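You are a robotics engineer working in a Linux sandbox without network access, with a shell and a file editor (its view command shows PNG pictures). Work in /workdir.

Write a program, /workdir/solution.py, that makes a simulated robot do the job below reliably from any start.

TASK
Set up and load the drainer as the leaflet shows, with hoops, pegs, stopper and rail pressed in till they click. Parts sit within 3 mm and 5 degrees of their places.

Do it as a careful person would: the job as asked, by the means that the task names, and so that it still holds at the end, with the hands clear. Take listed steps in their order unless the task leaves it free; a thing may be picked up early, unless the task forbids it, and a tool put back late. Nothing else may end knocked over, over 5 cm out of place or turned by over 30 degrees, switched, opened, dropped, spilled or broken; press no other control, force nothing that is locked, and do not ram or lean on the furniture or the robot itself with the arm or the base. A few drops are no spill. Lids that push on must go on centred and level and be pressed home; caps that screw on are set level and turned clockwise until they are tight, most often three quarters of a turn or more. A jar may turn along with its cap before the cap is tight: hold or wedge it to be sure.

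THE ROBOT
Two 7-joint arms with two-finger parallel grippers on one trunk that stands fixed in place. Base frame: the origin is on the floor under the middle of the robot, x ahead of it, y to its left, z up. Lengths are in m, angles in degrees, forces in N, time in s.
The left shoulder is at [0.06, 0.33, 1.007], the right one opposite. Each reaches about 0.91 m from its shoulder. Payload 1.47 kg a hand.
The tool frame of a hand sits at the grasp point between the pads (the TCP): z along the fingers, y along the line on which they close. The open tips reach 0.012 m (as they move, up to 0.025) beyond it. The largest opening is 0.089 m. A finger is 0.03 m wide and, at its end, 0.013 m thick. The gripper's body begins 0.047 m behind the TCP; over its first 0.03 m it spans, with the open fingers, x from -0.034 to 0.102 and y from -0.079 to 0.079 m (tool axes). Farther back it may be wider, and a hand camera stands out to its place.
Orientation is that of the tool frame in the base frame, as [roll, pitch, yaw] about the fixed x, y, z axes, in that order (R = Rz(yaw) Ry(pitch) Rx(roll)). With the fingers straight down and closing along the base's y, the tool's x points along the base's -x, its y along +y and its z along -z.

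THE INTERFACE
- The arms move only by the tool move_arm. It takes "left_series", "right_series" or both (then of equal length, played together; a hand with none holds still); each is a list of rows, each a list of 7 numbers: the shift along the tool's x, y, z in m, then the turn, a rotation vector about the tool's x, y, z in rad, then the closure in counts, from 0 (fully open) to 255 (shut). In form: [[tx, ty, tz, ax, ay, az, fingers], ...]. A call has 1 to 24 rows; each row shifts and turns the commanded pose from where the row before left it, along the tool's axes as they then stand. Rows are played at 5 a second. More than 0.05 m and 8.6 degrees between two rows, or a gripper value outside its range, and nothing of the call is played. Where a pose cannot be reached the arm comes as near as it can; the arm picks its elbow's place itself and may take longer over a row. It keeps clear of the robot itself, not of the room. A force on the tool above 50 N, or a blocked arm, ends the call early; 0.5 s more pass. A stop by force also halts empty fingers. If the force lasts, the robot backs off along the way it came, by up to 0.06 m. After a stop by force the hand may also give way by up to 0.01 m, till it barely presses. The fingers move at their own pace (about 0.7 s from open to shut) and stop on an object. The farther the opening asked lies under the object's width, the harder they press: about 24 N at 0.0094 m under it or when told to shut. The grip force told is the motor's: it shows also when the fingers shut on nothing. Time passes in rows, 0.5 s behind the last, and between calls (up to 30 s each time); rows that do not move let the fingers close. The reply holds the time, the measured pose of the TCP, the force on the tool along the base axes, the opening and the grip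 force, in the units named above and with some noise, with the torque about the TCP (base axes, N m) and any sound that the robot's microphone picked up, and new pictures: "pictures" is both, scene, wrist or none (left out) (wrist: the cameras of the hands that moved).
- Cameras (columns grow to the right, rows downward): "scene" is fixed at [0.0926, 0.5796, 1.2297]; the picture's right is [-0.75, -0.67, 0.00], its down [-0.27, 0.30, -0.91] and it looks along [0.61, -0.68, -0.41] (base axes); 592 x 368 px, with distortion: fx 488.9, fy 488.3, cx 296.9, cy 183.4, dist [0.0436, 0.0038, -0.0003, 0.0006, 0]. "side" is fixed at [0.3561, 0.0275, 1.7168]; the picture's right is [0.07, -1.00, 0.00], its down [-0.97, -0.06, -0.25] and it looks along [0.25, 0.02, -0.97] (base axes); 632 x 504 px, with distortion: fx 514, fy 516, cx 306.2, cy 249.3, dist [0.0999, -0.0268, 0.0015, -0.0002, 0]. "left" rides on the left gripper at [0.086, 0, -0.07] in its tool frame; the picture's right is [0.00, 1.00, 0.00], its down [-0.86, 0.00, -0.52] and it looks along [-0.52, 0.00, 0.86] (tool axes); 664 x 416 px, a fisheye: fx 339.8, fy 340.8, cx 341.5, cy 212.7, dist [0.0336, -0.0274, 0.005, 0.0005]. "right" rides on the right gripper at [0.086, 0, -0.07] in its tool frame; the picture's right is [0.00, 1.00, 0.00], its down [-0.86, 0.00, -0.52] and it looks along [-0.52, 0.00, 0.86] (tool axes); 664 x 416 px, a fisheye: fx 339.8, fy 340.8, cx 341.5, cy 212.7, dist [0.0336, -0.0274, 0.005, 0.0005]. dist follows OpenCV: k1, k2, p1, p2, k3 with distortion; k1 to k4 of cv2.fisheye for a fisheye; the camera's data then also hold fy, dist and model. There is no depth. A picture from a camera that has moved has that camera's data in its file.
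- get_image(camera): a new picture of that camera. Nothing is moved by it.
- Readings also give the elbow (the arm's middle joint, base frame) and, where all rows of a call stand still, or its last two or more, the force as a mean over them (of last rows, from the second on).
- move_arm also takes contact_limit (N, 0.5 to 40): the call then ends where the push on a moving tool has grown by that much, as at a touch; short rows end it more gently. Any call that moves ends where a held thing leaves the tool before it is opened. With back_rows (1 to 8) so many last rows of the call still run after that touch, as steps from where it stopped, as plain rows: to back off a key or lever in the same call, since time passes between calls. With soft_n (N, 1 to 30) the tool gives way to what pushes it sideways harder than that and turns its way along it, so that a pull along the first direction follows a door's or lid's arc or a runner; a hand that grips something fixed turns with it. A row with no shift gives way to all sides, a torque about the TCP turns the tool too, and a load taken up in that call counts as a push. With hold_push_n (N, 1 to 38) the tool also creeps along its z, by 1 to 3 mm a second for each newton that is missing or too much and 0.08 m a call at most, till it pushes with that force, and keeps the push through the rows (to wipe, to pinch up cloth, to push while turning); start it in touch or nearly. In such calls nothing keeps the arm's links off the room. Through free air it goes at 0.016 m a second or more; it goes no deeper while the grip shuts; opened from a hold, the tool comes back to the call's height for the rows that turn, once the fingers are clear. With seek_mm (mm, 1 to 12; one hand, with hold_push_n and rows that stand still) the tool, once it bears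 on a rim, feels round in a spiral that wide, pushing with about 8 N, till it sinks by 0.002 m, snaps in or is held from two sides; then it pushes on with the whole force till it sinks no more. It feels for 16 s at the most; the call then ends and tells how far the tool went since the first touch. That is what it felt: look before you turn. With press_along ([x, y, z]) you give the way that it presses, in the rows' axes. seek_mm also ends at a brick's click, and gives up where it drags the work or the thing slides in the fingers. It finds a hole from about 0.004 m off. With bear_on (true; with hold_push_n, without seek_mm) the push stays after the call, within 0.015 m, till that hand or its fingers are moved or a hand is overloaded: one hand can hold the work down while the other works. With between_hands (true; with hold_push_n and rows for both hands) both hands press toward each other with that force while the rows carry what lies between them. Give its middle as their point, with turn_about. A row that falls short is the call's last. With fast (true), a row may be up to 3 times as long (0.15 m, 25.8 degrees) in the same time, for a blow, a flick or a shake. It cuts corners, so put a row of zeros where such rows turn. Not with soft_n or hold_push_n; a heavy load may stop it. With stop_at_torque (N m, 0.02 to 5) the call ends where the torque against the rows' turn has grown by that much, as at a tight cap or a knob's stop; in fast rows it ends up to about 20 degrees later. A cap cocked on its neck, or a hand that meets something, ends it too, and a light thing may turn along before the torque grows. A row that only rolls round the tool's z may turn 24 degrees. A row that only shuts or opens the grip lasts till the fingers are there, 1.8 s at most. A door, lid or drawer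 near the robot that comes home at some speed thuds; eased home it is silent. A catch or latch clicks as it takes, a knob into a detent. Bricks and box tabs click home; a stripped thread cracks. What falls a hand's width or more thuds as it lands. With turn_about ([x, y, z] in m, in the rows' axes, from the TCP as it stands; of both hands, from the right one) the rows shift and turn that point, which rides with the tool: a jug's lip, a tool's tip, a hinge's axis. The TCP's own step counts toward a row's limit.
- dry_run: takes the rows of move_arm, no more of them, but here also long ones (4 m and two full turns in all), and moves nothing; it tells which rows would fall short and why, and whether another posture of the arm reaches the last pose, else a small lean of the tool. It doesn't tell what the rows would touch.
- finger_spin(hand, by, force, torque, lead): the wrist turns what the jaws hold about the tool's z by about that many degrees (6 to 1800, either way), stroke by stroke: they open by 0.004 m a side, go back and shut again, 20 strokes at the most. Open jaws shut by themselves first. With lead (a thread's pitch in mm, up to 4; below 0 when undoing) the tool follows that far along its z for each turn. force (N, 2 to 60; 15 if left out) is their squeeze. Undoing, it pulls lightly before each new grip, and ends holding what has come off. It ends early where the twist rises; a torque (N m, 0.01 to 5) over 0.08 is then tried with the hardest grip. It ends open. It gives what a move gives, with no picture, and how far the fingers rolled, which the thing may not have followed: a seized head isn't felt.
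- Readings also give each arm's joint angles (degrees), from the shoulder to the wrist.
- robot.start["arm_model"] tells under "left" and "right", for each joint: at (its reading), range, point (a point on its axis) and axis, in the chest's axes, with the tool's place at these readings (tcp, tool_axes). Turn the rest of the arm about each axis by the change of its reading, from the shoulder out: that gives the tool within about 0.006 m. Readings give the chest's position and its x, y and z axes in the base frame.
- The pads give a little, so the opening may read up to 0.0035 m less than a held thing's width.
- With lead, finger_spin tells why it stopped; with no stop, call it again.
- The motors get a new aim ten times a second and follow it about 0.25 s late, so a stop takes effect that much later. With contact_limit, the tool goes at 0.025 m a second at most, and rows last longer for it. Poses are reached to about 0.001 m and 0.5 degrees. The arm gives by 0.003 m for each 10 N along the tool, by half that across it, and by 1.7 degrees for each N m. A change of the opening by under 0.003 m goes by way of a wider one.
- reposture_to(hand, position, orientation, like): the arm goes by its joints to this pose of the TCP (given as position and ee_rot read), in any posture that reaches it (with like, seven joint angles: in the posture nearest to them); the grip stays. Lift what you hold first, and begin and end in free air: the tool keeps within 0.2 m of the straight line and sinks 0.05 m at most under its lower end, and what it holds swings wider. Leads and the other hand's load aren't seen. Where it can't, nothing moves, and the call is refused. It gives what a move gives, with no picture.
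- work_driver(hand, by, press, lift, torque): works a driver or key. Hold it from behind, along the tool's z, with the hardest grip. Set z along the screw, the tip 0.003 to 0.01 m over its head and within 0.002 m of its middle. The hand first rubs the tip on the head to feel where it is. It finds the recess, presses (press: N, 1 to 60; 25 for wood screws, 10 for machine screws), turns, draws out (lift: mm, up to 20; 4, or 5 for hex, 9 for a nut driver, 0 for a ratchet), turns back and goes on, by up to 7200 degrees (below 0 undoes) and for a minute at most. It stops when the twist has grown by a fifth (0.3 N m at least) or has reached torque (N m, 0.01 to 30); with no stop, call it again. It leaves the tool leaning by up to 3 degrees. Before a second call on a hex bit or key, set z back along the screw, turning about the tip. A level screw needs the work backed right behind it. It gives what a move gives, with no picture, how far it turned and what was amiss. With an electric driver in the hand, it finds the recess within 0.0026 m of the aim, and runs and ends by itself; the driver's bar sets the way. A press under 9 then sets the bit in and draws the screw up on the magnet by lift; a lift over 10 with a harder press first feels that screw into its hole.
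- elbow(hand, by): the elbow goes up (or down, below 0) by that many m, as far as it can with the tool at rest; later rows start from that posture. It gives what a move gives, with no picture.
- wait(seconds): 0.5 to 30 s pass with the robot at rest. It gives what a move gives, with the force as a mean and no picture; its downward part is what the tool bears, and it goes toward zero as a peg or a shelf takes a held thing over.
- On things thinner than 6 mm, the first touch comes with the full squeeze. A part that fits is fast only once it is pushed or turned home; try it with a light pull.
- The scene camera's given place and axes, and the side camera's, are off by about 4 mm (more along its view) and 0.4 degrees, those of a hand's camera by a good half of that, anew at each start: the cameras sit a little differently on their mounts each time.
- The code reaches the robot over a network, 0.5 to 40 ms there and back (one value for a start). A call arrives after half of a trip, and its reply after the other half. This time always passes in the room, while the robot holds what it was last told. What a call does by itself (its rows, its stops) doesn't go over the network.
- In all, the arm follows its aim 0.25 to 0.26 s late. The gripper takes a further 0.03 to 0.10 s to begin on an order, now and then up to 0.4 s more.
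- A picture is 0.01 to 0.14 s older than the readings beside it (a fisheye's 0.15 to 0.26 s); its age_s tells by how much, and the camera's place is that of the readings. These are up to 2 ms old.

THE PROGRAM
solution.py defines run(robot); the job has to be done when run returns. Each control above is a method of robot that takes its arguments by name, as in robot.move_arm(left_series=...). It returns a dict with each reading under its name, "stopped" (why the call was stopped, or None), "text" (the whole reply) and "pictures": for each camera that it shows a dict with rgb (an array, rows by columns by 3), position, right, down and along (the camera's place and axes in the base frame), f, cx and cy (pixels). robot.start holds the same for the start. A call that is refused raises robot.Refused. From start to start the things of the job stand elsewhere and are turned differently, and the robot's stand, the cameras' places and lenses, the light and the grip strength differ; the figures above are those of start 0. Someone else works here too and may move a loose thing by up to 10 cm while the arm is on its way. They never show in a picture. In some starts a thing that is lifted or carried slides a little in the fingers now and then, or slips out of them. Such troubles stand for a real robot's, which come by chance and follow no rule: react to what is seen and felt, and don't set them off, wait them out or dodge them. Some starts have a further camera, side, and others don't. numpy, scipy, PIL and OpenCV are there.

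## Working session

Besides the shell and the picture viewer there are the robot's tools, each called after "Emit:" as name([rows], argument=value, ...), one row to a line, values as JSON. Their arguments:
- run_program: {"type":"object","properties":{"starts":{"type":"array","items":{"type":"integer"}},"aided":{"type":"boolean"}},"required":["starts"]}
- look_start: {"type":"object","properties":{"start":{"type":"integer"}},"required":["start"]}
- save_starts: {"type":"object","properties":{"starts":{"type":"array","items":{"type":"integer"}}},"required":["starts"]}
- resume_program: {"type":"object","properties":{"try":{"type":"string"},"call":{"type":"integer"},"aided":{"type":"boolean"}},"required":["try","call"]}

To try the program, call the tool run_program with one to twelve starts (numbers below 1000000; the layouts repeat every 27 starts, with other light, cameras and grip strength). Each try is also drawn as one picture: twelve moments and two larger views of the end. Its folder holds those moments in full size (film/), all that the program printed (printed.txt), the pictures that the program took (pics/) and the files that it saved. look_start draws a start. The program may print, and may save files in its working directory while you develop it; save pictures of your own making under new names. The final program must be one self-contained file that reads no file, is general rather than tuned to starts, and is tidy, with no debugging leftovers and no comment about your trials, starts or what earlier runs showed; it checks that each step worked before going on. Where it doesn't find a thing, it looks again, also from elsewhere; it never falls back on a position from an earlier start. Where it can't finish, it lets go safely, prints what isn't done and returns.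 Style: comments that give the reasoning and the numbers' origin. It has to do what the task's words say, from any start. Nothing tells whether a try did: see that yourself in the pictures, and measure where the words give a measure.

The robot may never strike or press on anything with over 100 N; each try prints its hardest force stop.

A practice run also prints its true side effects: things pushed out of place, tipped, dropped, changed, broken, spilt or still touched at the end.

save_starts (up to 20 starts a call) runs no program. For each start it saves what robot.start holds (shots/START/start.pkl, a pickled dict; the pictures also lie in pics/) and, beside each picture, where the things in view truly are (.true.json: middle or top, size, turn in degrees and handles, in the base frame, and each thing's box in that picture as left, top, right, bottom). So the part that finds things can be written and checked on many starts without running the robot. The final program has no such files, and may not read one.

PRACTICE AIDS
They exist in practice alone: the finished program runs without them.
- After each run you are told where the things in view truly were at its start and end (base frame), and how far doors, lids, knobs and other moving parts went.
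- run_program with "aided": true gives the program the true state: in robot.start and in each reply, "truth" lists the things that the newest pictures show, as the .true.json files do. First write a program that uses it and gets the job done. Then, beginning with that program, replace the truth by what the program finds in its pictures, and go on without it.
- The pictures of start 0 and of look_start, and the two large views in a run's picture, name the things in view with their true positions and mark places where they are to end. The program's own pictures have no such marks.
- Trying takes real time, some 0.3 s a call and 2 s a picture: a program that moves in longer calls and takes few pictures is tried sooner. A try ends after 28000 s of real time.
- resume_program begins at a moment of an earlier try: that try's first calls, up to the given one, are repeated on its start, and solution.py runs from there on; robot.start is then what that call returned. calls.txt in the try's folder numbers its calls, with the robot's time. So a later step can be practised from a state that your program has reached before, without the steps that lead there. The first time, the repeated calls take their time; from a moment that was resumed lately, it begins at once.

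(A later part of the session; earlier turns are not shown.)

```bash
cd /workdir; cat src/5_moves*
```

```text
# ---------------------------------------------------------------- planning and moving

DOWN = about(EX, 180)       # fingers down, camera on the far side
BACK_OFF, RISE = 0.025, 0.045   # the hand leaves a grip along its fingers, then upward
SPARE_TO_TAKE, SPARE_TO_LEAVE = (12 * MM, 7 * MM), 7 * MM    # opening beyond the part's width
HEADROOM = 0.06             # a hand that holds something keeps that much higher
# How far the finger tips reach past the gripped point, and what a shallow grip costs.
DEPTHS = [(12 * MM, 0), (9 * MM, 0.1), (6 * MM, 0.3), (4 * MM, 0.6), (3 * MM, 0.9), (2 * MM, 1.4), (1 * MM, 2)]


def hover_over(tool):
    return shifted(tool @ at(z=-BACK_OFF), RISE * EZ)


def aimed(eyes, target, headings):
    """Camera poses at the eyes that look at the target; the picture's top points to the heading."""
    along = unit(np.asarray(target) - eyes)
    right = unit(np.cross(along, spin(np.radians(headings)[..., None] * EZ)[..., 0]))
    return pose(np.stack(np.broadcast_arrays(right, np.cross(along, right), along), -1), eyes)


def unlike(views, target):
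    """A dislike of the directions from which a target has been seen: one view tells little of depth."""
    seen = unit(np.array([view.camera[:3, 3] for view in views]).reshape(-1, 3) - target)
    return lambda rays: 3 * np.sum((rays @ seen.T) ** 4, 1)


def effort(a, b):
    """What it costs to go from one posture to another; a quarter turn of one joint costs 0.4."""
    return 0.16 * np.sum((a - b) ** 2, -1)


Grip = collections.namedtuple("Grip", "arm hold width spare depth cost posture")   # hold: the thing in the tool frame


class Mover:
    """Moves the two arms among the things that are known."""

    def __init__(self, robot):
        self.robot, self.board = robot, None
        self.arms = [Arm(robot, side, self.listen) for side in ("left", "right")]
        self.things, self.room = [], []
        self.fast, self.shaken = set(), set()   # parts that have clicked, and that may have come loose again
        self.blocked = []                       # grips on the way to which the hand met something

    def listen(self, reply):
        """A snap is a part going home, a pop one coming loose."""
        heard = " ".join(text for text in reply["text"].splitlines() if text.startswith("heard"))
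        for sound in re.findall("snap|pop", heard):
            held = {arm.load for arm in self.arms if arm.load and arm.load.kind in CLICKING}
            parts = held if held and sound == "snap" else self.suspects()
            if sound == "snap":
                self.fast |= parts
                self.shaken -= parts
            elif not parts & self.shaken:       # a suspect that was fast after all pops as it is gripped
                self.fast -= parts
                self.shaken |= parts

    def suspects(self):
        """The clicked parts that a hand may just have pushed, itself or through loose things; else the nearest."""
        clicked, found = self.fast | self.shaken, set()
        others = [thing for thing in self.things if thing.kind not in (TRAY, PARTS_BOARD)]
        pushers = [(arm.shape, arm.trail) for arm in self.arms]
        for shape, places in pushers:
            for thing in [t for t in others if gaps(shape, places, [t], 6 * MM).min() < 6 * MM]:
                others.remove(thing)
                if thing in clicked:
                    found.add(thing)
                else:
                    pushers.append((thing.shape, thing.pose[None]))
        return found or set(sorted(clicked, key=lambda part: min(
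            gaps(shape, places, [part], 1.0).min() for shape, places in pushers))[:1])

    def other(self, arm):
        return self.arms[arm is self.arms[0]]

    def obstacles(self, but=None):
        return [thing for thing in self.things + self.room if thing is not but]

    def route(self, arm, start, joints, goal, posture, hand, load=None, hold=None, slants=(0, 0)):
        """The lowest way up, across and down that is clear: its poses and postures, or None.

        On the way across the tool turns as it would if every joint went evenly
        to its new angle. That takes the way round that the joints' ranges allow.
        High up the arm reaches less far, so it may have to climb, after 7 cm, or come down at a slant.
        """
        step, turn, margin = (0.03, 6, 0.014) if load else (0.04, 7.5, 0.022)
        turns = arm.forward(np.linspace(joints, posture, 21))[0]
        count = int(max(apart(start, goal)[0] / step, 20 * apart(turns[:-1], turns[1:])[1].max() / turn)) + 2
        direct = pose(arm.forward(np.linspace(joints, posture, count))[0][:, :3, :3],
                      np.linspace(start[:3, 3], goal[:3, 3], count))
        direct[0], direct[-1] = start, goal
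        obstacles = self.obstacles(load)
        for lift in (0, 0.02, 0.04, 0.06, 0.08, 0.10, 0.125, 0.15, 0.18, 0.22, 0.26):
            across = direct.copy()
            across[:, 2, 3] = np.maximum(direct[:, 2, 3], direct[:, 2, 3].min() + lift)
            knee = shifted(start, min((across[0] - start)[2, 3], 0.07 if slants[0] else 1) * EZ)
            across[:, 0, 3] -= np.linspace(*slants * (across[[0, -1]] - [knee, goal])[:, 2, 3], count)
            climb, descent = line(knee, across[0], step, turn)[:-1], line(across[-1], goal, step, turn)
            exposed = np.concatenate([climb, across, descent] if slants[1] else [climb, across])
            if gaps(hand, exposed, obstacles, margin).min() < margin:
                continue
            if load and gaps(load.shape, exposed @ hold, obstacles, margin).min() < margin:
                continue
            # The repeated poses at both corners keep the lagging arm from cutting them.
            path = np.concatenate([line(start, knee, step, turn), climb, across, across[-1:], descent])
            track = arm.track(path, joints)
            if len(track) < len(path):
                late = len(path) - len(track) < len(descent) + count / 2
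                more = (slants[0], 0.7) if late else (0.7, slants[1])
                return self.route(arm, start, joints, goal, posture, hand, load, hold, more) if lift and more != slants else None
            if self.other(arm).load and arm.distance_to(self.other(arm), track) < 0:
                continue
            forearm = arm.balls(track)[:, :len(arm.FOREARM)].reshape(-1, 3)
            if all(t.shape.nearest(apply(inverse(t.pose), forearm), 0.08) >= 0.08 for t in obstacles):
                return path, track
        return None

    def make_way(self, arm, track):
        """Send the other arm away if this one would come within 3 cm of it."""
        if arm.distance_to(self.other(arm), track) < 0.03 and not self.other(arm).load:
            self.park(self.other(arm))

    def follow_route(self, arm, path, track):
        self.make_way(arm, track)
        arm.move(path)

    def rest_pose(self, arm):
        """Before its own shoulder, well above the table and out of the other arm's way."""
        return at(0.42, np.sign(arm.pivots[0, 1]) * 0.42, 1.05) @ about(EY, -15) @ DOWN

    def way_for(self, arm, start, joints, goal, posture):
        """A route for the hand as it is now, with whatever it holds."""
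        return self.route(arm, start, joints, goal, posture, arm.shape, arm.load, arm.hold)

    def park(self, arm):
        rest = self.rest_pose(arm)
        postures, strains = arm.postures(rest)
        way = self.way_for(arm, arm.pose, arm.joints, rest, postures[np.argmin(strains)])
        if way and arm.distance_to(self.other(arm), way[1]) > 0:
            arm.move(way[0])
        else:
            self.withdraw(arm)
            arm.reposture(rest, postures[np.argmin(strains)])

    def withdraw(self, arm):
        """Up and back toward the arm's place of rest, as far as it gets without turning the tool."""
        back, ways, obstacles = pose(arm.aim[:3, :3], self.rest_pose(arm)[:3, 3]), [], self.obstacles(arm.load)
        bodies = [(arm.shape, np.eye(4))] + ([(arm.load.shape, arm.hold)] if arm.load else [])
        for height in np.array([1.0, 0.97, 0.94, 0.91, 0.88]) + HEADROOM * bool(arm.load):
            raised = shifted(arm.aim, max(height - arm.aim[2, 3], 0) * EZ)
            if not ways or all(gaps(shape, line(raised, back) @ hold, obstacles, 0.02).min() >= 0.02 for shape, hold in bodies):
                path = np.concatenate([line(arm.aim, raised), [raised], line(raised, back)])
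                ways.append([arm.aim, *path[:len(arm.track(path, arm.joints))]])
        way = min(ways, key=lambda way: round(apart(way[-1], back)[0], 2))
        if apart(arm.aim, way[-1])[0] > 0.02:
            arm.play(np.array(way[1:]))

    def gates(self, arm, goal, posture):
        """Where a hand can set out from to reach a pose in about the given posture: (pose, joints).

        Rows cannot set the elbow. If it is wrong where the arm stands, the arm
        must first move by its joints, which it may do only well above the table.
        """
        way = self.way_for(arm, arm.pose, arm.joints, goal, posture)
        if way and np.degrees(np.abs(way[1][-1] - posture)).max() < 25:
            yield arm.pose, arm.joints
        shoulder, partner = arm.pivots[0], self.other(arm)
        outward = shoulder + 0.48 * unit((goal[:3, 3] - shoulder) * (1, 1, 0))
        for x, y, _ in (outward, self.rest_pose(arm)[:3, 3], goal[:3, 3]):
            gate, joints = pose(goal[:3, :3], (x, y, max(goal[2, 3], 1.05 + HEADROOM * bool(arm.load)))), posture
            for station in line(goal, gate):
                joints = arm.solve(station, joints, 4)[0]
            if (np.isfinite(arm.strain(joints)) and not (partner.load and arm.distance_to(partner, joints) < 0.06)
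                    and self.way_for(arm, gate, joints, goal, posture)):
                yield gate, joints

    def get_to(self, arm, goal, posture):
        """Bring a hand to a pose, in about the given posture; tells whether there was a way."""
        for gate, joints in self.gates(arm, goal, posture):
            if gate is not arm.pose:
                self.withdraw(arm)
                self.make_way(arm, np.linspace(arm.joints, joints, 20))
                if not arm.reposture(gate, joints):
                    continue
            way = self.way_for(arm, arm.pose, arm.joints, goal, posture)
            if way:
                self.follow_route(arm, *way)
                return True
        return False

    def travel(self, arm, goal, posture):
        if not self.get_to(arm, goal, posture):
            raise Trouble(f"the {arm.side} arm finds no way")

    def clearance(self, tool, width, spare, thing):
        """How near the hand comes to other things at a grip: open on the way there, shut above it."""
        rises = np.array([0, 0.02, 0.045, 0.08])[:, None] * EZ
        way_in = np.concatenate([[tool @ at(z=-BACK_OFF / 2)], shifted(tool @ at(z=-BACK_OFF), rises)])
        obstacles, least = self.obstacles(thing), 8 * MM
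        for opening, places in ((width + spare, tool[None]), (width, shifted(tool, rises)), (width + spare, way_in)):
            if least > 0:
                least = gaps(hand_shape(round(opening / MM)), places, obstacles, least).min()
        return least

    def plan(self, thing, goals, lift, extra=0.0):
        """The best grip with which one arm can carry a thing to one of the goals, or None.

        lift is the offset from a goal at which the carrying ends; extra is a
        cost for each goal. Reach is worked out for all grips at once, the slower
        collision checks only for those that may still beat the best so far.
        """
        kind, options = thing.kind, []
        nominal = kind.frames @ at(z=-0.015)
        for arm in self.arms:
            first, before = arm.postures(thing.pose @ nominal)
            last, after = arm.postures(goals[:, None] @ nominal)
            costs = before[:, :, None] + after[:, :, None] + effort(first[:, :, None], last[:, :, None])
            costs = costs.reshape(*costs.shape[:2], -1)
            least = costs.min(-1) + kind.costs + np.reshape(extra, (-1, 1))
            for k, g in np.argwhere(np.isfinite(least)):
                i, j = divmod(np.argmin(costs[k, g]), len(arm.SEEDS))
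                options.append((least[k, g], arm, goals[k], g, first[g, i], last[k, g, j]))
        known = {}

        def squeeze(tool, width, spare):
            """What it costs to bring the hand that close to things; under 1 mm is too close."""
            key = (tool.round(4) + 0.0).tobytes(), width, spare
            if key not in known:
                tried = any(apart(tool, other)[0] < 0.01 and abs(tool[:3, 1] @ other[:3, 1]) > 0.93 for other in self.blocked)
                gap = 0 if tried else self.clearance(tool, width, spare, thing)
                known[key] = 1.5 * (1 - gap / (8 * MM)) ** 2 if gap > 1 * MM else np.inf
            return known[key]

        best, failures = None, 0
        for cost, arm, goal, g, first, last in sorted(options, key=lambda option: option[0]):
            bound, choice, width = best.cost - 0.05 if best else np.inf, None, kind.widths[g]
            if cost >= bound or failures > 25:
                break
            for aside, (depth, shallow), (narrow, spare) in itertools.product(kind.asides, DEPTHS, enumerate(SPARE_TO_TAKE)):
                hold = at(x=aside, z=tip_reach(width) - depth) @ inverse(kind.frames[g])
                total = cost + shallow + 0.4 * narrow + 0.6 * bool(aside)
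                if total < bound:
                    total += squeeze(thing.pose @ inverse(hold), width, spare)
                if total < bound:
                    total += squeeze(goal @ inverse(hold), width, SPARE_TO_LEAVE)
                if total < bound and all(hand_shape(round((width + s) / MM)).nearest(apply(hold, kind.shape.points), MM)
                                         >= MM for s in (spare, SPARE_TO_LEAVE)):
                    bound, choice = total, Grip(arm, hold, width, spare, depth, total, None)
            if choice:
                tool = thing.pose @ inverse(choice.hold)
                first = arm.solve(tool, first, 6)[0]
                approach = arm.follow(line(tool, hover_over(tool)), first)
                if approach is not None and self.carriage(arm, tool, first, thing, choice.hold, width, goal, last, lift):
                    best = choice._replace(posture=approach[-1])
                else:
                    failures += 1
        return best

    def carriage(self, arm, tool, joints, thing, hold, width, goal, posture, lift):
        """The route of a held thing to its place above the goal, if the arm can also finish from there."""
        final = goal @ inverse(hold)
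        above = shifted(final, lift)
        way = self.route(arm, tool, joints, above, arm.solve(above, posture, 8)[0],
                         hand_shape(round(width / MM)), thing, hold)
        if way and arm.follow(np.concatenate([line(above, final), line(final, hover_over(final))]), way[1][-1]) is not None:
            return way
        return None

    def carry(self, arm, goals, lift):
        """Carry what the arm holds to above the easiest of the goals, by rows alone if it can; gives that goal."""
        finals = goals @ inverse(arm.hold)
        postures, strains = arm.postures(finals)
        costs = strains + effort(postures, arm.joints)
        least, choice = np.inf, None
        for k, seed in zip(*np.unravel_index(np.argsort(costs, None), costs.shape)):
            if costs[k, seed] >= least:
                break
            gap = self.clearance(finals[k], arm.width, SPARE_TO_LEAVE, arm.load)
            total = costs[k, seed] + 1.5 * (1 - gap / (8 * MM)) ** 2
            if gap > -2 * MM and total < least:     # the last of the way is felt, so a graze does no harm
                way = self.carriage(arm, arm.pose, arm.joints, arm.load, arm.hold, arm.width, goals[k], postures[k, seed], lift)
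                if total + 3 * (not way) < least:
                    least, choice = total + 3 * (not way), (k, seed, way)
        if not choice:
            raise Trouble(f"there is no way to carry the {arm.load.kind.name}")
        k, seed, way = choice
        if way:
            self.follow_route(arm, *way)
        else:
            above = shifted(finals[k], lift)
            self.travel(arm, above, arm.solve(above, postures[k, seed], 8)[0])
        return goals[k]

    def hands(self):
        return [(arm.shape, arm.pose) for arm in self.arms]

    def vantage(self, arm, points, but, dislike):
        """The best pose from which an arm's camera sees the points: (cost, tool, posture).

        dislike gives a cost for each direction in which the camera may stand.
        """
        target = points.mean(0)
        ways = [(about(EZ, heading) @ about(EY, slope))[:3, 2]
                for heading in range(0, 360, 15) for slope in (20, 40, 55, 70, 80)]
        eyes = target + np.concatenate([np.array(ways) * distance for distance in (0.24, 0.30, 0.38)])
        tools = aimed(eyes[:, None], target, np.arange(0, 360, 45)).reshape(-1, 4, 4) @ inverse(arm.mount)
        tools = tools[tools[:, 2, 2] < -0.3]
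        postures, strains = arm.postures(tools)
        costs = 0.5 * strains + effort(postures, arm.joints) + 0.4      # 0.4: for moving at all
        postures = np.vstack([arm.joints, postures[np.arange(len(tools)), costs.argmin(1)]])
        tools, costs = np.concatenate([[arm.pose], tools]), np.r_[0, costs.min(1)]
        rays = (tools @ arm.mount)[:, :3, 3] - target
        costs += (np.linalg.norm(rays, axis=1) / 0.27) ** 2 + dislike(unit(rays))
        partner = self.other(arm)
        blockers = [(t.shape, t.pose) for t in self.things if t is not but]
        alike = [(t.shape, t.pose) for t in self.things if but and t is not but and t.kind.colour == but.kind.colour]
        best = (np.inf, None, None)
        for i in np.argsort(costs):
            if costs[i] >= best[0]:
                break
            if partner.load and arm.distance_to(partner, postures[i]) < 0.025:
                continue
            if gaps(arm.shape, tools[i:i + 1], self.obstacles(), 0.03)[0] < 0.03:
                continue
            sight = Sight(arm, tools[i], [(arm.shape, tools[i]), (partner.shape, partner.pose)])
            # Edges are faint before a background of their own colour.
            behind = 2.5 * points - 1.5 * sight.camera[:3, 3]
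            total = costs[i] + 7 * (1 - np.mean(sight.shows(points, blockers) * (0.6 + 0.4 * sight.shows(behind, alike))))
            if total < best[0] and (i == 0 or any(self.gates(arm, tools[i], postures[i]))):
                best = (total, tools[i], postures[i])
        return best

    def face(self, arms, points, but, dislike):
        """Bring the best placed of the arms to its vantage; gives that arm, or None."""
        for _ in range(2):      # the robot may leave the elbow elsewhere than it was asked to
            (cost, tool, posture), arm = min(((self.vantage(arm, points, but, dislike), arm) for arm in arms),
                                             key=lambda choice: choice[0][0])
            if np.isfinite(cost) and (apart(arm.pose, tool)[0] < MM or self.get_to(arm, tool, posture)):
                return arm
        return None

    def look(self, *arms):
        """A picture from each of the arms. A still row first: a picture is up to 0.26 s old."""
        reply = self.robot.move_arm(pictures="wrist", **{a.side + "_series": [[0] * 6 + [a.closure]] for a in arms})
        for arm in self.arms:
            arm.read(reply)
        self.listen(reply)
        return [View(reply["pictures"][arm.side]["rgb"], arm, self.hands()) for arm in arms]
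```

```bash
cd /workdir; sed -n 1,380p src/6_job.py
```

```text
# ---------------------------------------------------------------- finding things

# Where the left camera stands, the point on the table that it looks at, and
# the heading of its picture's top; mirrored for the right. The headings differ
# so that an error in a camera's mount cannot pass for a shift of the base.
SURVEY = [((0.53, 0.10, 1.05), (0.66, 0.04), -140), ((0.75, 0.04, 1.05), (0.68, 0.02), -60),
          ((0.79, 0.27, 1.04), (0.72, 0.23), 0), ((0.60, 0.38, 1.06), (0.65, 0.28), 60)]
# Tall things first: once known, they explain what they hide and what looks like the others.
PARTS = [(SAUCERS, 2), (GLASSES, 2), (RAILS, 1), (HOOPS, 3), (CUPS, 1), (PEGS, 2), (DIVIDERS, 1), (STOPPERS, 1)]
GOOD_MATCH = 0.5            # a part in its true pose gets 0.6 to 0.9; its look-alikes seldom get 0.5
SURE_MATCH = 0.8
RESTING = doubt((3, 3, 1), (1, 1, 3)), 8    # how far off a guess is for a thing that stands square
LEVEL = 0.01                # the doubt in the tilt of what lies flat on the table
SAUCER_TURNED = at(z=14 * MM) @ about(EX, 180)
CUP_TURNED = at(x=-11 * MM) @ about(EZ, 180)    # its body is then in the same place


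class Finder(Mover):
    """Finds the things, and keeps track of them."""

    def __init__(self, robot):
        super().__init__(robot)
        self.holders = {}       # thing -> what it has been put into
        self.hints = collections.defaultdict(list)      # kind -> poses that every search tries as well

    def all_of(self, kind):
        return [thing for thing in self.things if thing.kind is kind]

    def survey(self):
        """Find the base, calibrate both cameras on it, then find the board and the parts."""
        start = [View(self.robot.start["pictures"][arm.side]["rgb"], arm, self.hands()) for arm in self.arms]
        views = []
        for shift in (0, -0.08):
            for arm, side in zip(self.arms, (1, -1)):
                for eye, target, heading in SURVEY:
                    camera = aimed(np.add(eye, (shift, 0, -shift)) * (1, side, 1),
                                   (target[0], target[1] * side, 0.75), heading * side)
                    tool = camera @ inverse(arm.mount)
                    postures, strains = arm.postures(tool)
                    if self.get_to(arm, tool, postures[np.argmin(strains + effort(postures, arm.joints))]):
                        views += self.look(arm)
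            if self.calibrate(start, views):
                break
        else:
            raise Trouble("the base and the parts board are nowhere to be seen")
        self.hints[SAUCERS] = [rack @ turn for rack in self.racks() for turn in (UPRIGHT, SAUCER_TURNED)]
        corners = apply(self.board.pose, BOARD.corners)
        search = Search(views, corners.min(0) - 0.06, corners.max(0) + 0.06, 2 * MM)
        for kind, count in PARTS:
            self.admit(self.candidates(kind, search, kind.stances[:1], (0, -BOARD_THICKNESS), count + 6, RESTING),
                       views, count)
        for kind, count in PARTS:
            for _ in range(count - len(self.all_of(kind))):
                # Not as it is usually laid out: have a closer look where its colour and edges are likeliest.
                guesses = search.guesses(kind, kind.stances, self.board.pose[2:3, 3])
                likeliest = next(filter(self.is_free, (Thing(kind, guess) for guess in guesses)), self.board)
                self.seek(kind, likeliest.middle)

    def calibrate(self, start, views):
        """The base is large and rich in edges, so it shows how the cameras really sit."""
        search, mounts = Search(views, (0.4, -0.6), (0.95, 0.6), 5 * MM), [arm.mount for arm in self.arms]
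        for guess in search.guesses(TRAY, TRAY.stances, np.arange(0.70, 0.81, 0.01))[:5]:
            base = Thing(TRAY, guess)
            fit({base: doubt(6, (LEVEL, LEVEL, 2))}, views, [], 14)
            for window in (12, 5):
                found = fit({base: doubt(3, (LEVEL, LEVEL, 1))}, start + views, [], window, self.arms)
            if match(found) > 0.6:
                self.board = self.find_board(search, base)
                self.things, self.room = [base, self.board], [Thing(SURROUNDINGS, self.board.pose)]
                return True
            for arm, mount in zip(self.arms, mounts):
                arm.mount = mount
        return False

    def find_board(self, search, base):
        """Its holders stand in a row, so a fit may settle beside the truth: it is tried shifted along the row too."""
        def best(guesses, spread):
            boards = [Thing(PARTS_BOARD, guess) for guess in guesses]
            return max(boards, key=lambda board: match(fit({board: spread}, search.views, [base], 14)))

        guesses = search.guesses(PARTS_BOARD, [UPRIGHT], [base.pose[2, 3]])
        board = best(guesses[:3], doubt((5, 5, 0.05), (LEVEL, LEVEL, 1.5)))
        for shifts in (range(-30, 31, 10), [0]):
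            board = best([board.pose @ at(x=shift * MM) for shift in shifts],
                         doubt((5, 1, 0.05), (LEVEL, LEVEL, 0.2), board.pose[:3, :3]))
        return board

    def racks(self):
        """The poses of a saucer that stands in one of the board's racks."""
        return self.board.pose @ pose(place=lattice(SAUCER_RACKS, (60,), (0,)) * MM) @ SAUCERS.stances[0]

    def is_free(self, thing):
        """Whether a pose is possible: not inside the board, nor in or on the very spot of a known thing."""
        core, slab = thing.kind.core, np.array([*BOARD_HALF, 100]) * MM
        if thing.kind is SAUCERS:   # turned round about its rim it looks much the same, but its foot is in the rack's wall
            core = np.vstack([core, lattice((0,), (0,), range(14)) * MM])
        corners = apply(inverse(self.board.pose) @ thing.pose, thing.shape.corners)
        return not (inside(corners, 5 * MM - slab, slab * (1, 1, 0) - 5 * MM).any()
                    or any(t.shape.nearest(apply(inverse(t.pose) @ thing.pose, core), MM) < -1.4 * MM
                           or t.kind is thing.kind and np.linalg.norm(t.middle - thing.middle) < 10 * MM
                           for t in self.things))

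    def merit(self, thing, views, *stages):
        """Fit a guess, in stages of (doubt, window); tells how well edges and colour bear it out, or 0."""
        for spread, window in stages:
            found = fit({thing: spread}, views, self.things, window)
        colour = tint(thing, views, self.things)
        pale = colour < (0.12 if thing.kind is SAUCERS else 0.24)       # a saucer's only colour is a thin blue rim
        faint = match(found) * length(found) < GOOD_MATCH * (length(found) + 2)     # two readings fit anywhere
        return 0 if pale or faint or not self.is_free(thing) else match(found) * np.sqrt(colour)

    def candidates(self, kind, search, stances, heights, count, *stages):
        """The likeliest things of a kind in a search, fitted: (merit, thing). Heights are mm above the board."""
        guesses = self.hints[kind] + search.guesses(kind, stances, self.board.pose[2, 3] + np.array(heights) * MM)
        things = itertools.islice(filter(self.is_free, (Thing(kind, guess) for guess in guesses)), count + len(self.hints[kind]))
        found = [(self.merit(thing, search.views, *stages), thing) for thing in things]
        turned = [Thing(kind, thing.pose @ CUP_TURNED) for merit, thing in found if merit and kind is CUPS]
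        return found + [(self.merit(thing, search.views, *stages), thing) for thing in turned]

    def admit(self, candidates, views, count):
        """Add up to count of the candidates to what is known, the best first; gives them."""
        added = []
        for merit, thing in sorted(candidates, key=lambda candidate: -candidate[0]):
            if merit and len(added) < count and self.merit(thing, views, (doubt(0.7, 0.7), 4)):
                added.append(thing)
                self.things.append(thing)
        return added

    def identify(self, kind, views, spot):
        """Look for a thing in the views of a spot, however it may lie or lean; gives it, or None."""
        fine, coarse = (Search(views, spot - 0.15, spot + 0.15, cell) for cell in (2 * MM, 4 * MM))
        found = self.candidates(kind, fine, kind.stances, (-BOARD_THICKNESS, 0, FLOOR), 8, RESTING, (doubt(2, 3), 6))
        if max((merit for merit, _ in found), default=0) < 0.62:
            found += self.candidates(kind, coarse, kind.askew(), (-10, 2, 14, 30), 30, (doubt(6, 8), 18), (doubt(2, 3), 8))
        return (self.admit(found, views, 1) or [None])[0]

    def look_round(self, spot, count=3):
        """Pictures of a spot on the table from different sides, by the hands that are free."""
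        points = spot + lattice((-0.07, 0, 0.07), (-0.07, 0, 0.07), (0,))
        points[:, 2] = self.board.pose[2, 3] + 0.03
        views, free = [], [arm for arm in self.arms if not arm.load]
        for _ in range(count):
            for arm in free:        # open fingers hide less
                if gaps(hand_shape(89), arm.pose[None], self.obstacles(), 0.02)[0] >= 0.02:
                    arm.jaws(1)
            arm = self.face(free, points, None, unlike(views, spot))
            views += self.look(arm) if arm else []
        return views

    def seek(self, kind, *likely):
        """Look for a thing: at the likely spots, then all along the board. Gives it, or None."""
        spots = apply(self.board.pose, lattice((0.27, 0, -0.27), (0.06, -0.08), (0,)))
        for spot in [*likely, *sorted(spots, key=lambda spot: sum(np.linalg.norm(spot - near) for near in likely))]:
            thing = self.identify(kind, self.look_round(spot), spot)
            if thing:
                return thing
        return None

    def put(self, thing, place):
        """Give a thing a new pose; what it holds goes along."""
        for part in [part for part, holder in self.holders.items() if holder is thing]:
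            self.put(part, place @ inverse(thing.pose) @ part.pose)
        thing.pose = place

    def confirm(self, thing, views, guesses):
        """Refit a thing from each guess (pose, doubt, window); tells whether the views bear one out.

        The likeliest guess comes first. A bolder one can always be bent to fit
        a little better, so it has to win by a clear margin: two readings at least.
        """
        first, best, needed = thing.pose, None, 0
        for thing.pose, spread, window in guesses:
            expected = length(traces([thing], views, self.things))
            found = fit({thing: spread}, views, self.things, window)
            score = match(found) + 0.2 * tint(thing, views, self.things)
            if length(found) > 0.6 * expected and score > needed:
                needed = score + max(0.04, 2 / length(found))
                best = thing.pose if match(found) > GOOD_MATCH else best
                if match(found) > SURE_MATCH:
                    break
        thing.pose = first
        if best is not None:
            self.put(thing, best)
        return best is not None

    def still_there(self, thing, views):
        """Whether a thing rests about where it is thought to."""
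        if thing.kind is TRAY:
            spreads = doubt((1.5, 1.5, 0.1), (LEVEL, LEVEL, 1)), doubt((6, 6, 0.1), (LEVEL, LEVEL, 4))
        else:
            spreads = doubt((1, 1, 0.4), (0.5, 0.5, 1.5)), doubt((5, 5, 1.5), (3, 3, 6))
        known = thing.pose
        guesses = [(known, spreads[0], 8), (known, spreads[1], 24)]
        if thing in self.shaken:        # unclicked, it can lean by 7 degrees in its socket
            plumb = pose(spin(swing(known[:3, 2], EZ)) @ known[:3, :3], known[:3, 3])
            guesses += [(plumb @ about(EY, lean), doubt(1, 2), 12) for lean in (-7, 0, 7)]
        return self.confirm(thing, views, guesses)

    def find_again(self, thing, *likely):
        """Look for a thing that is not where it should be."""
        parts = [part for part in self.holders if part is not thing and self.root(part) is thing]
        self.things = [t for t in self.things if t is not thing and t not in parts]
        self.holders.pop(thing, None)
        self.hints[thing.kind].append(thing.pose)
        found = self.seek(thing.kind, thing.middle, *likely)
        self.hints[thing.kind].pop()
        if found:
            self.put(thing, found.pose)
            self.things[self.things.index(found)] = thing
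            self.things += parts

    def root(self, thing):
        return self.root(self.holders[thing]) if thing in self.holders else thing

    def audit(self, views, but):
        """Make sure that no loose thing in full view has been moved by someone else."""
        for thing in list(self.things):
            if thing in (but, self.board) or thing in self.holders:
                continue
            found = traces([thing], views, self.things)
            if length(found) > 10 and match(found) < 0.25 and not self.still_there(thing, views):
                self.find_again(thing)
                raise Trouble(f"the {thing.kind.name} was not where it had been")


# ---------------------------------------------------------------- the job

SEATED = 4 * MM     # nearer its seat than this, a part is in; on a rim it is 8 mm or more above


class Step:
    """One part to be put in its place.

    place is its pose in the frame of its holder, whose axes serve for the rest.
    entry lists the offsets (mm) by which it gets there: at the first it is
    measured, well clear of everything, and from the last it goes straight down.
    tight is the axis along which it has the least room. Once it is in, it
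    settles by sag and can lie off by play (mm along, degrees about the axes).
    It enters turned by slant and is let go `drop` mm above its seat.
    """

    def __init__(self, kind, holder, place, entry, play=(0.4, 0.4), tight=EX, sag=np.eye(4), slant=np.eye(4), drop=0):
        self.kind, self.holder, self.place, self.clicks = kind, holder, place, kind in CLICKING
        self.entry, self.play, self.tight, self.sag = np.array(entry) * MM, play, tight, sag
        self.slant, self.drop, self.part, self.failures = slant, drop * MM, None, 0


def descent(top, bottom, x=0.0):
    """Offsets on the way straight down, enough of them for the arm to learn its lag by."""
    return [(x, 0, z) for z in np.linspace(top, bottom, 6)]


def on_floor(spot):
    return at(*np.array([*spot, FLOOR]) * MM)


def socket(kind, spot, depth):
    return Step(kind, TRAY, on_floor(spot), descent(depth + 16, depth + 3))


def tipped(forward, degrees):
    """A standing saucer with its lower edge so many mm, and its top so many degrees, toward its hollow side."""
    return at(57 * MM, 0, (14 + forward) * MM) @ about(EY, degrees) @ at(-57 * MM, 0, -14 * MM)


def leaflet():
    """The leaflet's steps 2 to 9; step 1 is the base as it stands."""
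    return ([socket(HOOPS, slot, 12) for slot in HOOP_SLOTS]
            + [socket(PEGS, spot, 12) for spot in PEG_SOCKETS]
            + [socket(STOPPERS, DRAIN, 8), socket(RAILS, RAIL_SLOT, 12)]
            # The hook has 1.5 mm of play either way, and half a newton sideways on the top bar unclicks the
            # rail. So the cup comes down well off the bars and moves over last, with its 13 mm lip just above.
            # Let go, it swings about its hook till it rests on the lower bar.
            + [Step(CUPS, RAILS, at(-21.5 * MM, 0, 27 * MM), [(-12, 0, 36), *descent(29, 18, -2.5), (0, 0, 16)],
                    ((0.6, 2, 0.4), (0.2, 0.6, 0.4)), sag=at(z=0.085) @ about(EY, -1.5) @ at(z=-0.085)),
               # The divider's foot meets the hook 84 mm, the cup's mouth 81 mm and its ribs 76 mm above its seat.
               # It keeps toward the hook, for a touch on the other side adds to the pull of the cup's weight.
               Step(DIVIDERS, CUPS, at(-5.5 * MM, 0, 4 * MM), [(0, 0, 100), *descent(98, 86, 0.3)],
                    ((1, 0.6, 0.7), (0.6, 1, 1)), EY, drop=66)]
            # A saucer stands on the two ledges and leans back on a hoop. Upright, it passes the hoops with 2 mm
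            # to spare, and a graze unclicks them. Tipped forward, it has the next hoop's top in its hollow
            # and 4 mm to spare. So the one farther from the pegs goes first.
            + [Step(SAUCERS, TRAY, at((x - 7.3) * MM, 0, 81.4 * MM) @ about(EY, 90), descent(82, 68),
                    ((1, 0.4, 0.3), (0.3, 1.5, 1.5)), sag=tipped(0.5, -2.3), slant=tipped(-2.5, 10)) for x in (-95, -65)]
            + [Step(GLASSES, TRAY, on_floor(spot), [(0, 0, 75), *descent(65, 18)], ((1.5, 1.5, 0.3), 0.3))
               for spot in PEG_SOCKETS])


class Job(Finder):
    """Carries out the leaflet."""

    def __init__(self, robot):
        super().__init__(robot)
        self.steps = leaflet()

    def holder_of(self, step):
        holders = self.all_of(step.holder) or [self.seek(step.holder)]
        if not holders[0]:
            raise Trouble(f"the {step.holder.name} is nowhere to be seen")
        return holders[0]

    def goal_of(self, step):
        """The pose that the part is aimed at, and the holder's axes."""
        place = self.holder_of(step).pose
        return place @ step.place, place[:3, :3]

    def ends_of(self, step):
        """The poses in which the part may be let go, and the offset from them at which it is measured."""
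        goal, axes = self.goal_of(step)
        return shifted(goal @ step.slant, step.drop * EZ) @ step.kind.twins, axes @ step.entry[0] - step.drop * EZ

    def fetch(self, thing, grip):
        """Look at the thing once more from close by, then grip it."""
        arm, planned = grip.arm, thing.pose
        arm.jaws(grip.width + grip.spare, on_the_way=True)
        self.travel(arm, hover_over(thing.pose @ inverse(grip.hold)), grip.posture)
        arm.jaws(grip.width + grip.spare)
        views = self.look(arm)
        if not self.still_there(thing, views):
            self.find_again(thing)
            raise Trouble(f"the {thing.kind.name} was not where it had been")
        self.audit(views, thing)
        tool = thing.pose @ inverse(grip.hold)
        if thing.misfit(planned)[0] > 4 * MM or thing.misfit(planned)[1] > 6:
            raise Trouble(f"the {thing.kind.name} has shifted")
        touched = (arm.feel(tool @ at(z=-BACK_OFF)) or arm.feel(tool @ at(z=-4 * MM))
                   or arm.steady(tool, np.eye(3) / (0.8 * MM, 0.8 * MM, 1.2 * MM)))
        if grip.depth < 2.5 * MM and not touched:   # no more than the error in height: the tips feel for the board
            arm.feel(tool @ at(z=2 * MM))
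        hindered = touched and apart(arm.pose, tool)[0] > 2.5 * MM
        if hindered:
            self.blocked.append(tool)
        else:
            arm.jaws(0)
        # The pads give, so the opening may read up to 3.5 mm under the part's width.
        if hindered or not max(grip.width - 4 * MM, 1.2 * MM) < arm.width < grip.width + 3 * MM:
            arm.jaws(grip.width + grip.spare)
            self.leave(arm)
            if thing not in self.holders:
                self.find_again(thing)
            raise Trouble(f"the hand {'met something on its way to' if hindered else 'did not close well on'} the {thing.kind.name}")
        self.holders.pop(thing, None)
        arm.take(thing, shifted(grip.hold, (inverse(arm.pose) @ tool)[:3, 3] * (1, 0, 1)))   # the pads centre it along y
        # Holders are up to 8 mm deep and fit closely, so the thing is eased out.
        arm.move(line(arm.aim, shifted(arm.aim, 12 * MM * EZ), 4.1 * MM))

    def leave(self, arm):
        back = arm.pose @ at(z=-BACK_OFF)
        arm.move(np.concatenate([line(arm.pose, back, 9 * MM), line(back, shifted(back, RISE * EZ), 0.025)]))

    def watch(self, arm, line_of_sight, weight):
        """Bring the other arm to where its camera sees what this one holds, if it can along the given line."""
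        thing = arm.load
        points = thing.shape.points[::len(thing.shape.points) // 60]
        points = apply(thing.pose, points[points[:, 2] < 0.045] if thing.kind is DIVIDERS else points)
        self.face([self.other(arm)], points, thing, lambda rays: weight * (1 - np.abs(rays @ line_of_sight)))

    def show(self, arm, closely=False):
        """Pictures of what an arm holds, by both cameras.

        A slide or a turn between the pads shows best from along the line on which they close.
        The twist of a thin plate shows only from a little to either side of its edge.
        """
        if not closely:
            self.watch(arm, arm.pose[:3, 1], 4)
            return self.look(*self.arms)
        views = []
        for turn, arms in ((-20, [self.other(arm)]), (20, self.arms)):
            self.watch(arm, (arm.load.pose @ about(EZ, turn))[:3, 0], 20)
            views += self.look(*arms)
        return views

    def find_in_hand(self, arm, views):
        """Find out how the held thing sits; tells whether it could be made out.

        It can slide and turn between the pads, but they centre and square it
        better than a camera can see. A saucer's wall and the divider's head have some play.
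        """
```

```bash
cd /workdir; sed -n 380,746p src/6_job.py
```

```text
        """
        thing, axes = arm.load, arm.pose[:3, :3]
        pads = arm.pose @ at(z=0.015)
        lever, (play, twist) = thing.middle - pads[:3, 3], {SAUCERS: (0.7, 0.7), DIVIDERS: (0.3, 1.2)}.get(thing.kind, (0.01, 0.01))
        near, far = (doubt((shift, play, shift), (twist * turn, turn, twist * turn), axes, lever)
                     for shift, turn in ((0.8, 1.0), (3, 4)))
        downhill = axes[2, 1] * axes[:, 1] - EZ
        slid = [shifted(pads @ about(EY, turn) @ inverse(pads) @ thing.pose, drop * MM * downhill)
                for drop, turn in ((0, 0), (7, 0), (0, 9), (0, -9), (-7, 0), (14, 0), (4, 20), (4, -20))]
        seen = (self.confirm(thing, views, [(thing.pose, near, 8)] + [(place, far, 18) for place in slid])
                or self.confirm(thing, views, [(thing.pose, doubt(3, 4, axes, lever), 18)]))
        if seen:
            fit({thing: near}, views, self.things, 6)
        arm.hold = inverse(arm.pose) @ thing.pose
        return seen or length(traces([thing], views, self.things)) < 25     # the pads hide too much to tell

    def find_base(self, views, sure=False):
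        """Keep track of the base, which a press may shove a little.

        The survey places it to 0.2 mm, 250 readings only to 0.6 mm and 0.25 degrees. So a small
        change is taken over in part, and a large one only after two more pictures.
        """
        base = self.holder_of(self.steps[0])
        known, there = base.pose, self.still_there(base, views)
        readings, (distance, angle) = length(traces([base], views, self.things)), apart(known, base.pose)
        if there and distance < 1.5 * MM and angle < 0.6:
            self.put(base, between(known, base.pose, readings / (readings + 500)))
        elif not sure:
            self.put(base, known)
            self.find_base(views + self.look_round(base.middle, 2), sure=True)
        elif not there:
            self.find_again(base)
            raise Trouble("the base is not where it had been")

    def locate(self, step, views):
        """Refit a part that has been put in; tells whether it sits within the task's 3 mm and 5 degrees."""
        thing, (goal, axes) = step.part, self.goal_of(step)
        there = thing.twin_of(goal)
        # Its seat leaves it little play, and that steadies the fit. A rail that is unclicked leans.
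        seated = [(there @ step.sag, doubt(*step.play, axes), 8)]
        if step.kind is RAILS:
            seated += [(there @ about(EY, lean), doubt(0.5, 1.2), 8) for lean in (-7.5, 7.5, -4, 4)]
        seen = (self.confirm(thing, views, seated)
                or self.confirm(thing, views, [(thing.pose, doubt(3, 3), 16), (there, doubt(6, 6), 24)]))
        distance, angle = thing.misfit(goal)
        # Nothing centres a glass, so it must keep the limit by the error of this measurement too.
        good = seen and distance < (2.2 if step.kind is GLASSES else 3) * MM and angle < (2.5 if step.clicks else 5)
        if good and step.clicks:        # then it sits exactly on its seat
            self.put(thing, goal)
        return good

    def check(self, step, views):
        """Make sure that a part sits in its place; a doubt is settled by two more pictures."""
        thing = step.part
        if self.locate(step, views):
            return
        views = views + self.look_round(thing.middle, 2)
        if self.locate(step, views):
            return
        there = self.still_there(thing, views)
        if step.clicks:
            self.fast.discard(thing)
            self.shaken.add(thing)
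        if not (there and step.kind is RAILS):
            step.part = None
        if not there:
            self.find_again(thing)
        raise Trouble(f"the {thing.kind.name} does not sit in its place")

    def review(self):
        """Look at the drainer from three sides and check the rail and the load, for one part may nudge another."""
        views = self.look_round(self.holder_of(self.steps[0]).middle)
        self.find_base(views)
        for step in self.steps:
            if step.part and (step.kind is RAILS or not step.clicks):
                self.check(step, views)

    def check_holders(self, step, views):
        """Make sure of the base, and of the parts that are to carry this one."""
        if step.holder is TRAY:
            return self.find_base(views)
        below = next(other for other in self.steps if other.kind is step.holder)
        self.check_holders(below, views)
        self.check(below, views)

    def height_left(self, arm, step):
        return arm.load.pose[2, 3] - self.goal_of(step)[0][2, 3]

    def aim(self, arm, step, aside):
        """Bring the held thing to the end of its entry, aside of it the way it fits tightest; tells whether it is there."""
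        goal, axes = self.goal_of(step)
        final = shifted(arm.load.twin_of(goal @ step.slant) @ inverse(arm.hold), aside * axes @ step.tight)
        stations = shifted(final, step.entry[1:] @ axes.T)
        nose = apply(arm.hold, np.array([0, 0, 72 * MM * (step.kind is CUPS)]))    # its foot, or the lip of the cup's hook
        return not arm.home_in(stations, nose)

    def land(self, arm, step):
        """Let the held thing down till it bears; tells whether it got in."""
        # Short rows where it enters and where it lands, for the arm stops 0.25 s late.
        top = step.entry[-1, 2] / MM
        heights = top - np.r_[np.arange(1, 13, 0.9), np.arange(15, 120, 3.5)]
        heights = np.r_[heights[heights > 5], np.arange(3.6, -6.1, -1.2)]
        arm.play(shifted(arm.aim, (heights[:, None] - top) * MM * EZ), contact_limit=2.5 if step.clicks else 2)
        if step.clicks and self.height_left(arm, step) > SEATED:
            # It stands on the socket's rim. A harder push than this would turn it between the pads.
            arm.command(np.zeros((5, 6)), hold_push_n=4, seek_mm=3, press_along=(-arm.pose[2, :3]).tolist())
        return self.height_left(arm, step) < SEATED

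    def sink(self, arm, step, height, force):
        """Let the held thing down to a height above its seat; gives the height that it has then."""
        way = (height - self.height_left(arm, step)) * self.goal_of(step)[1][:, 2]
        arm.play(line(arm.aim, shifted(arm.aim, way), 0.03), contact_limit=force)
        return self.height_left(arm, step)

    def hang(self, arm, step):
        """Let the cup down to a millimetre above the bar: to bear on it would pry at the rail."""
        height = self.sink(arm, step, 0.9 * MM, 3)
        if 1.6 * MM < height < SEATED:
            height = self.sink(arm, step, 1.0 * MM, 3)
        return height < SEATED

    def slide_in(self, arm, step):
        """Set the divider 10 mm into its groove, which takes it from there: a hand that guided it on would pry too."""
        return self.sink(arm, step, step.drop, 2) < 72 * MM

    def tilt_in(self, arm, step):
        """Let the saucer down between the hoops, and right it just above the ledges."""
        upright = arm.load.twin_of(self.goal_of(step)[0] @ tipped(0.5, 2)) @ inverse(arm.hold)
        if self.sink(arm, step, 12 * MM, 3) < 16 * MM and not arm.feel(shifted(upright, 3 * MM * EZ)):
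            arm.play(line(arm.aim, shifted(upright, -6 * MM * EZ), 1.2 * MM), contact_limit=2)
        return self.height_left(arm, step) < SEATED

    def press(self, arm):
        """Press the held part home, unless it has clicked already. It takes 8 to 10 N, and slips at 18."""
        if arm.load not in self.fast:
            arm.play(line(arm.aim, shifted(arm.aim, -0.028 * EZ), 2.5 * MM), contact_limit=13)

    def click_again(self, arm, step, tool):
        """Grip a part that stands unclicked in its socket, press it and let go, till it stays clicked.

        A part that is held under strain does not click, or pops loose as the fingers open.
        """
        for _ in range(6):
            if step.part in self.fast:
                return
            arm.feel(tool)
            arm.steady(tool, np.eye(3) / (0.5 * MM, 0.5 * MM, 2 * MM))
            arm.jaws(0)
            arm.take(step.part, inverse(arm.pose) @ step.part.twin_of(self.goal_of(step)[0]))
            self.press(arm)
            arm.let_go(arm.width + SPARE_TO_LEAVE)
        self.shaken |= {step.part} - self.fast

    def reseat(self, step):
        """Click the rail home again, whatever hangs on it, by the top of a post.

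        The fingers keep 3 mm from the cup, and open wide enough for a post that leans by 16 mm.
        """
        def grips():
            return np.array([self.goal_of(step)[0] @ twin @ at(0, 55 * MM, 108 * MM + tip_reach(5 * MM)) @ about(EZ, turn) @ DOWN
                             for twin in RAILS.twins for turn in (90, -90)])

        choices = [(strain, arm, k, posture) for arm in self.arms for k, grip in enumerate(grips())
                   for posture, strain in zip(*arm.postures(hover_over(grip)))]
        _, arm, k, posture = min(choices, key=lambda choice: choice[0])
        self.travel(arm, hover_over(grips()[k]), posture)
        arm.jaws(0.05)
        self.find_base(self.look(arm))
        self.click_again(arm, step, grips()[k])
        self.leave(arm)
        if step.part in self.shaken:
            step.part = None
            raise Trouble("the rail will not click where it stands")
        self.put(step.part, self.goal_of(step)[0])
        self.review()

    def set_down(self, arm, step):
        """Set the held thing down in the place over which it is, and check it."""
        lower = {CUPS: self.hang, DIVIDERS: self.slide_in, SAUCERS: self.tilt_in}.get(step.kind, self.land)
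        for aside in (0,) if step.clicks else (0, 0.7, -0.7, 0, 1.3, -1.3):    # a socket is felt for anyway
            views = self.show(arm, step.kind is DIVIDERS)
            if not self.find_in_hand(arm, views):
                raise Trouble(f"the {step.kind.name} cannot be made out in the hand")
            self.check_holders(step, views)
            above, unclicked = arm.pose, self.shaken - {arm.load}
            if (self.aim(arm, step, aside * MM) and self.shaken - {arm.load} == unclicked
                    and lower(arm, step) and self.shaken - {arm.load} == unclicked):
                break
            arm.move(line(arm.aim, shifted(arm.aim, (above - arm.aim)[2, 3] * EZ), 0.03))
            arm.move(line(arm.aim, above, 0.01))
            if self.shaken - {arm.load} != unclicked:
                raise Trouble(f"the {step.kind.name} has unclicked a part")
        else:
            raise Trouble(f"the {step.kind.name} will not go into its place")
        seated = shifted(arm.pose, (arm.load.twin_of(self.goal_of(step)[0]) - arm.load.pose)[:3, 3] * (1, 1, 0))
        if step.clicks:
            self.press(arm)
        step.part, self.holders[arm.load] = arm.load, self.holder_of(step)
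        arm.let_go(arm.width + SPARE_TO_LEAVE)
        if step.clicks:
            self.click_again(arm, step, seated)
        self.leave(arm)
        views = self.look(*self.arms)
        if self.shaken - unclicked:
            raise Trouble("a part has come unclicked")
        self.check_holders(step, views)
        self.check(step, views)

    def free_places(self, thing, count):
        """Poses in which a thing can rest on the board with the most room round it. A saucer needs its rack."""
        if thing.kind is SAUCERS:
            return np.array([rack @ twin for rack in self.racks() for twin in SAUCERS.twins if not any(
                t is not thing and np.linalg.norm(t.middle - apply(rack, SAUCER.middle)) < 0.03 for t in self.things)])
        spots = self.board.pose @ pose(place=lattice(np.arange(-0.26, 0.27, 0.02), np.arange(-0.08, 0.03, 0.02), (0,)))
        points = np.vstack([apply(t.pose, t.shape.points) for t in self.things if t is not thing])
        points = points[points[:, 2] > self.board.pose[2, 3] + 3 * MM]
        room = np.array([np.linalg.norm(points[:, :2] - spot[:2, 3], axis=1).min() for spot in spots])
        places = []
        for _ in range(count):
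            spot = spots[np.argmax(room)]
            room[apart(spots, spot)[0] < 0.08] = 0
            stances = thing.kind.stances[:1 if thing.kind in (CUPS, GLASSES) else 2]
            places += [spot @ about(EZ, heading) @ stance for stance in stances for heading in range(0, 360, 30)]
        places, others = np.array(places), [t for t in self.obstacles(thing)]
        return places[gaps(thing.shape, shifted(places, 5 * MM * EZ), others, 4 * MM) >= 4 * MM]

    def pick_up(self, step):
        """Take the part for a step in a grip that will do for its place; gives the arm, if it holds it."""
        loose = [t for t in self.all_of(step.kind) if all(t is not s.part for s in self.steps)] or [self.seek(step.kind)]
        if not loose[0]:
            raise Trouble(f"no {step.kind.name} is to be seen")
        loose = [t for t in loose if t.misfit(self.goal_of(step)[0])[0] < 0.02] or loose    # one that is there goes first
        plans = {thing: self.plan(thing, *self.ends_of(step)) for thing in loose}
        plans = {thing: grip for thing, grip in plans.items() if grip}
        if plans:
            thing = min(plans, key=lambda t: plans[t].cost)
            self.fetch(thing, plans[thing])
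            return plans[thing].arm
        if not self.turn_round(loose[0], step):
            self.make_room(loose[0])
        return None

    def in_the_way(self, step):
        """What later steps have put on or against the place of this one, in their order."""
        later = dict.fromkeys(s.kind for s in self.steps[self.steps.index(step):] if not (s.clicks or s.kind is step.kind))
        pile = [Thing(step.kind, self.goal_of(step)[0])]
        for thing in [t for kind in later for t in self.all_of(kind) if t in self.holders]:
            if gaps(thing.shape, thing.pose[None], pile, 0.012)[0] < 0.012:
                pile.append(thing)
        return pile[1:]

    def take_away(self, thing):
        """Take a loaded part off the drainer again. An unclicked part leans under it, so both are found anew."""
        views = self.look_round(thing.middle, 2)
        for part in [*self.shaken, *(t for t in self.all_of(CUPS) if t in self.holders), thing]:
            self.still_there(part, views)
        if not self.move_aside(thing, self.free_places(thing, 3)):
            self.make_room(thing)

    def do(self, step):
        """One try at a step."""
        arm, pile = next((arm for arm in self.arms if arm.load), None), self.in_the_way(step)
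        if arm and (pile or step.part or arm.load.kind is not step.kind):
            self.lay_down(arm, self.free_places(arm.load, 3))
        elif step.part:
            self.reseat(step)
        elif pile:
            self.take_away(pile[-1])
        elif arm := arm or self.pick_up(step):
            self.carry(arm, *self.ends_of(step))
            self.set_down(arm, step)

    def turn_round(self, thing, step):
        """No single grip serves both ends: lay the thing down so that one does."""
        places, lies, extra = self.free_places(thing, 2), thing.pose, []
        for thing.pose in places:
            onward = self.plan(thing, *self.ends_of(step))
            extra.append(onward.cost if onward else np.inf)
        thing.pose, extra = lies, np.array(extra)
        good = extra < extra.min(initial=np.inf) + 2
        return self.move_aside(thing, places[good], extra[good])

    def move_aside(self, thing, places, extra=0.0):
        """Carry a thing to one of the places; tells whether a grip for that was within reach."""
        grip = len(places) and self.plan(thing, places, self.lift_for(thing), extra)
        if grip:
            self.fetch(thing, grip)
            self.lay_down(grip.arm, places)
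        return bool(grip)

    def make_room(self, thing):
        """No grip reaches a thing. Move its nearest loose neighbour away; failing that, make sure of how it lies."""
        if thing.kind.round:        # its grips are tried at other angles next time
            thing.pose = thing.pose @ about(EZ, 11)
        near = {t: gaps(t.shape, t.pose[None], [thing], 0.1)[0] for t in self.things
                if t.kind in (CUPS, DIVIDERS, STOPPERS, GLASSES) and t is not thing and t not in self.holders}
        near = sorted((t for t in near if near[t] < 0.1), key=near.get)
        if not any(self.move_aside(t, self.free_places(t, 3)) for t in near) and thing not in self.holders:
            self.find_again(thing)
        raise Trouble(f"no grip on the {thing.kind.name} was within reach")

    def lift_for(self, thing):
        """How far above the board a carry ends; a saucer must clear its 65 mm rack."""
        return (0.085 if thing.kind is SAUCERS else 0.025) * EZ

    def lay_down(self, arm, places):
        """Put the held thing on the board, in the easiest of the places."""
        thing, lift = arm.load, self.lift_for(arm.load)
        place = self.carry(arm, places, lift)
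        self.find_in_hand(arm, self.show(arm))
        final = thing.twin_of(place) @ inverse(arm.hold)
        arm.steady(shifted(final, lift - 0.012 * EZ), np.eye(3) / (0.6 * MM, 0.6 * MM, 2 * MM))
        arm.feel(shifted(final, 6 * MM * EZ)) or arm.play(line(arm.aim, shifted(final, -0.01 * EZ), 1.5 * MM), contact_limit=2.5)
        arm.let_go(arm.width + SPARE_TO_LEAVE)
        self.leave(arm)

    def recover(self, patience):
        """Find what a hand has lost, and lay down what it has held through more troubles than patience."""
        for arm in self.arms:
            thing = arm.load
            if thing and arm.has_lost_it():
                arm.load = None
                arm.play(line(arm.aim, shifted(arm.aim, 0.05 * EZ)))
                self.find_again(thing, arm.taken_from)
            elif thing and arm.troubles > patience:
                self.lay_down(arm, self.free_places(thing, 3))

    def next_step(self):
        """The first step whose part is not, or no longer, in its place. Only the rail is clicked again where it stands."""
        for step in self.steps:
            if step.part not in self.holders or step.part in self.shaken and step.kind is not RAILS:
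                step.part = None
        return next((step for step in self.steps if not step.part or step.part in self.shaken), None)

    def work(self):
        self.survey()
        for _ in range(6 * len(self.steps)):
            step = self.next_step()
            if step and step.failures > 7:
                return
            try:
                self.recover(1)
                if not step:
                    return self.review()
                self.do(step)
            except Trouble as trouble:
                print(f"{step.kind.name if step else 'review'}: {trouble}")
                if step:
                    step.failures += 1
                for arm in self.arms:
                    arm.troubles += 1

    def finish(self):
        self.recover(-1)
        for arm in self.arms:
            self.park(arm)


def run(robot):
    job = Job(robot)
    for stage in (job.work, job.finish):
        try:
            stage()
        except Trouble as trouble:
            print(trouble)
    undone = [step.kind.name for step in job.steps if not step.part]
    print("Not done: " + ", ".join(undone) if undone else "The drainer is set up and loaded.")
```

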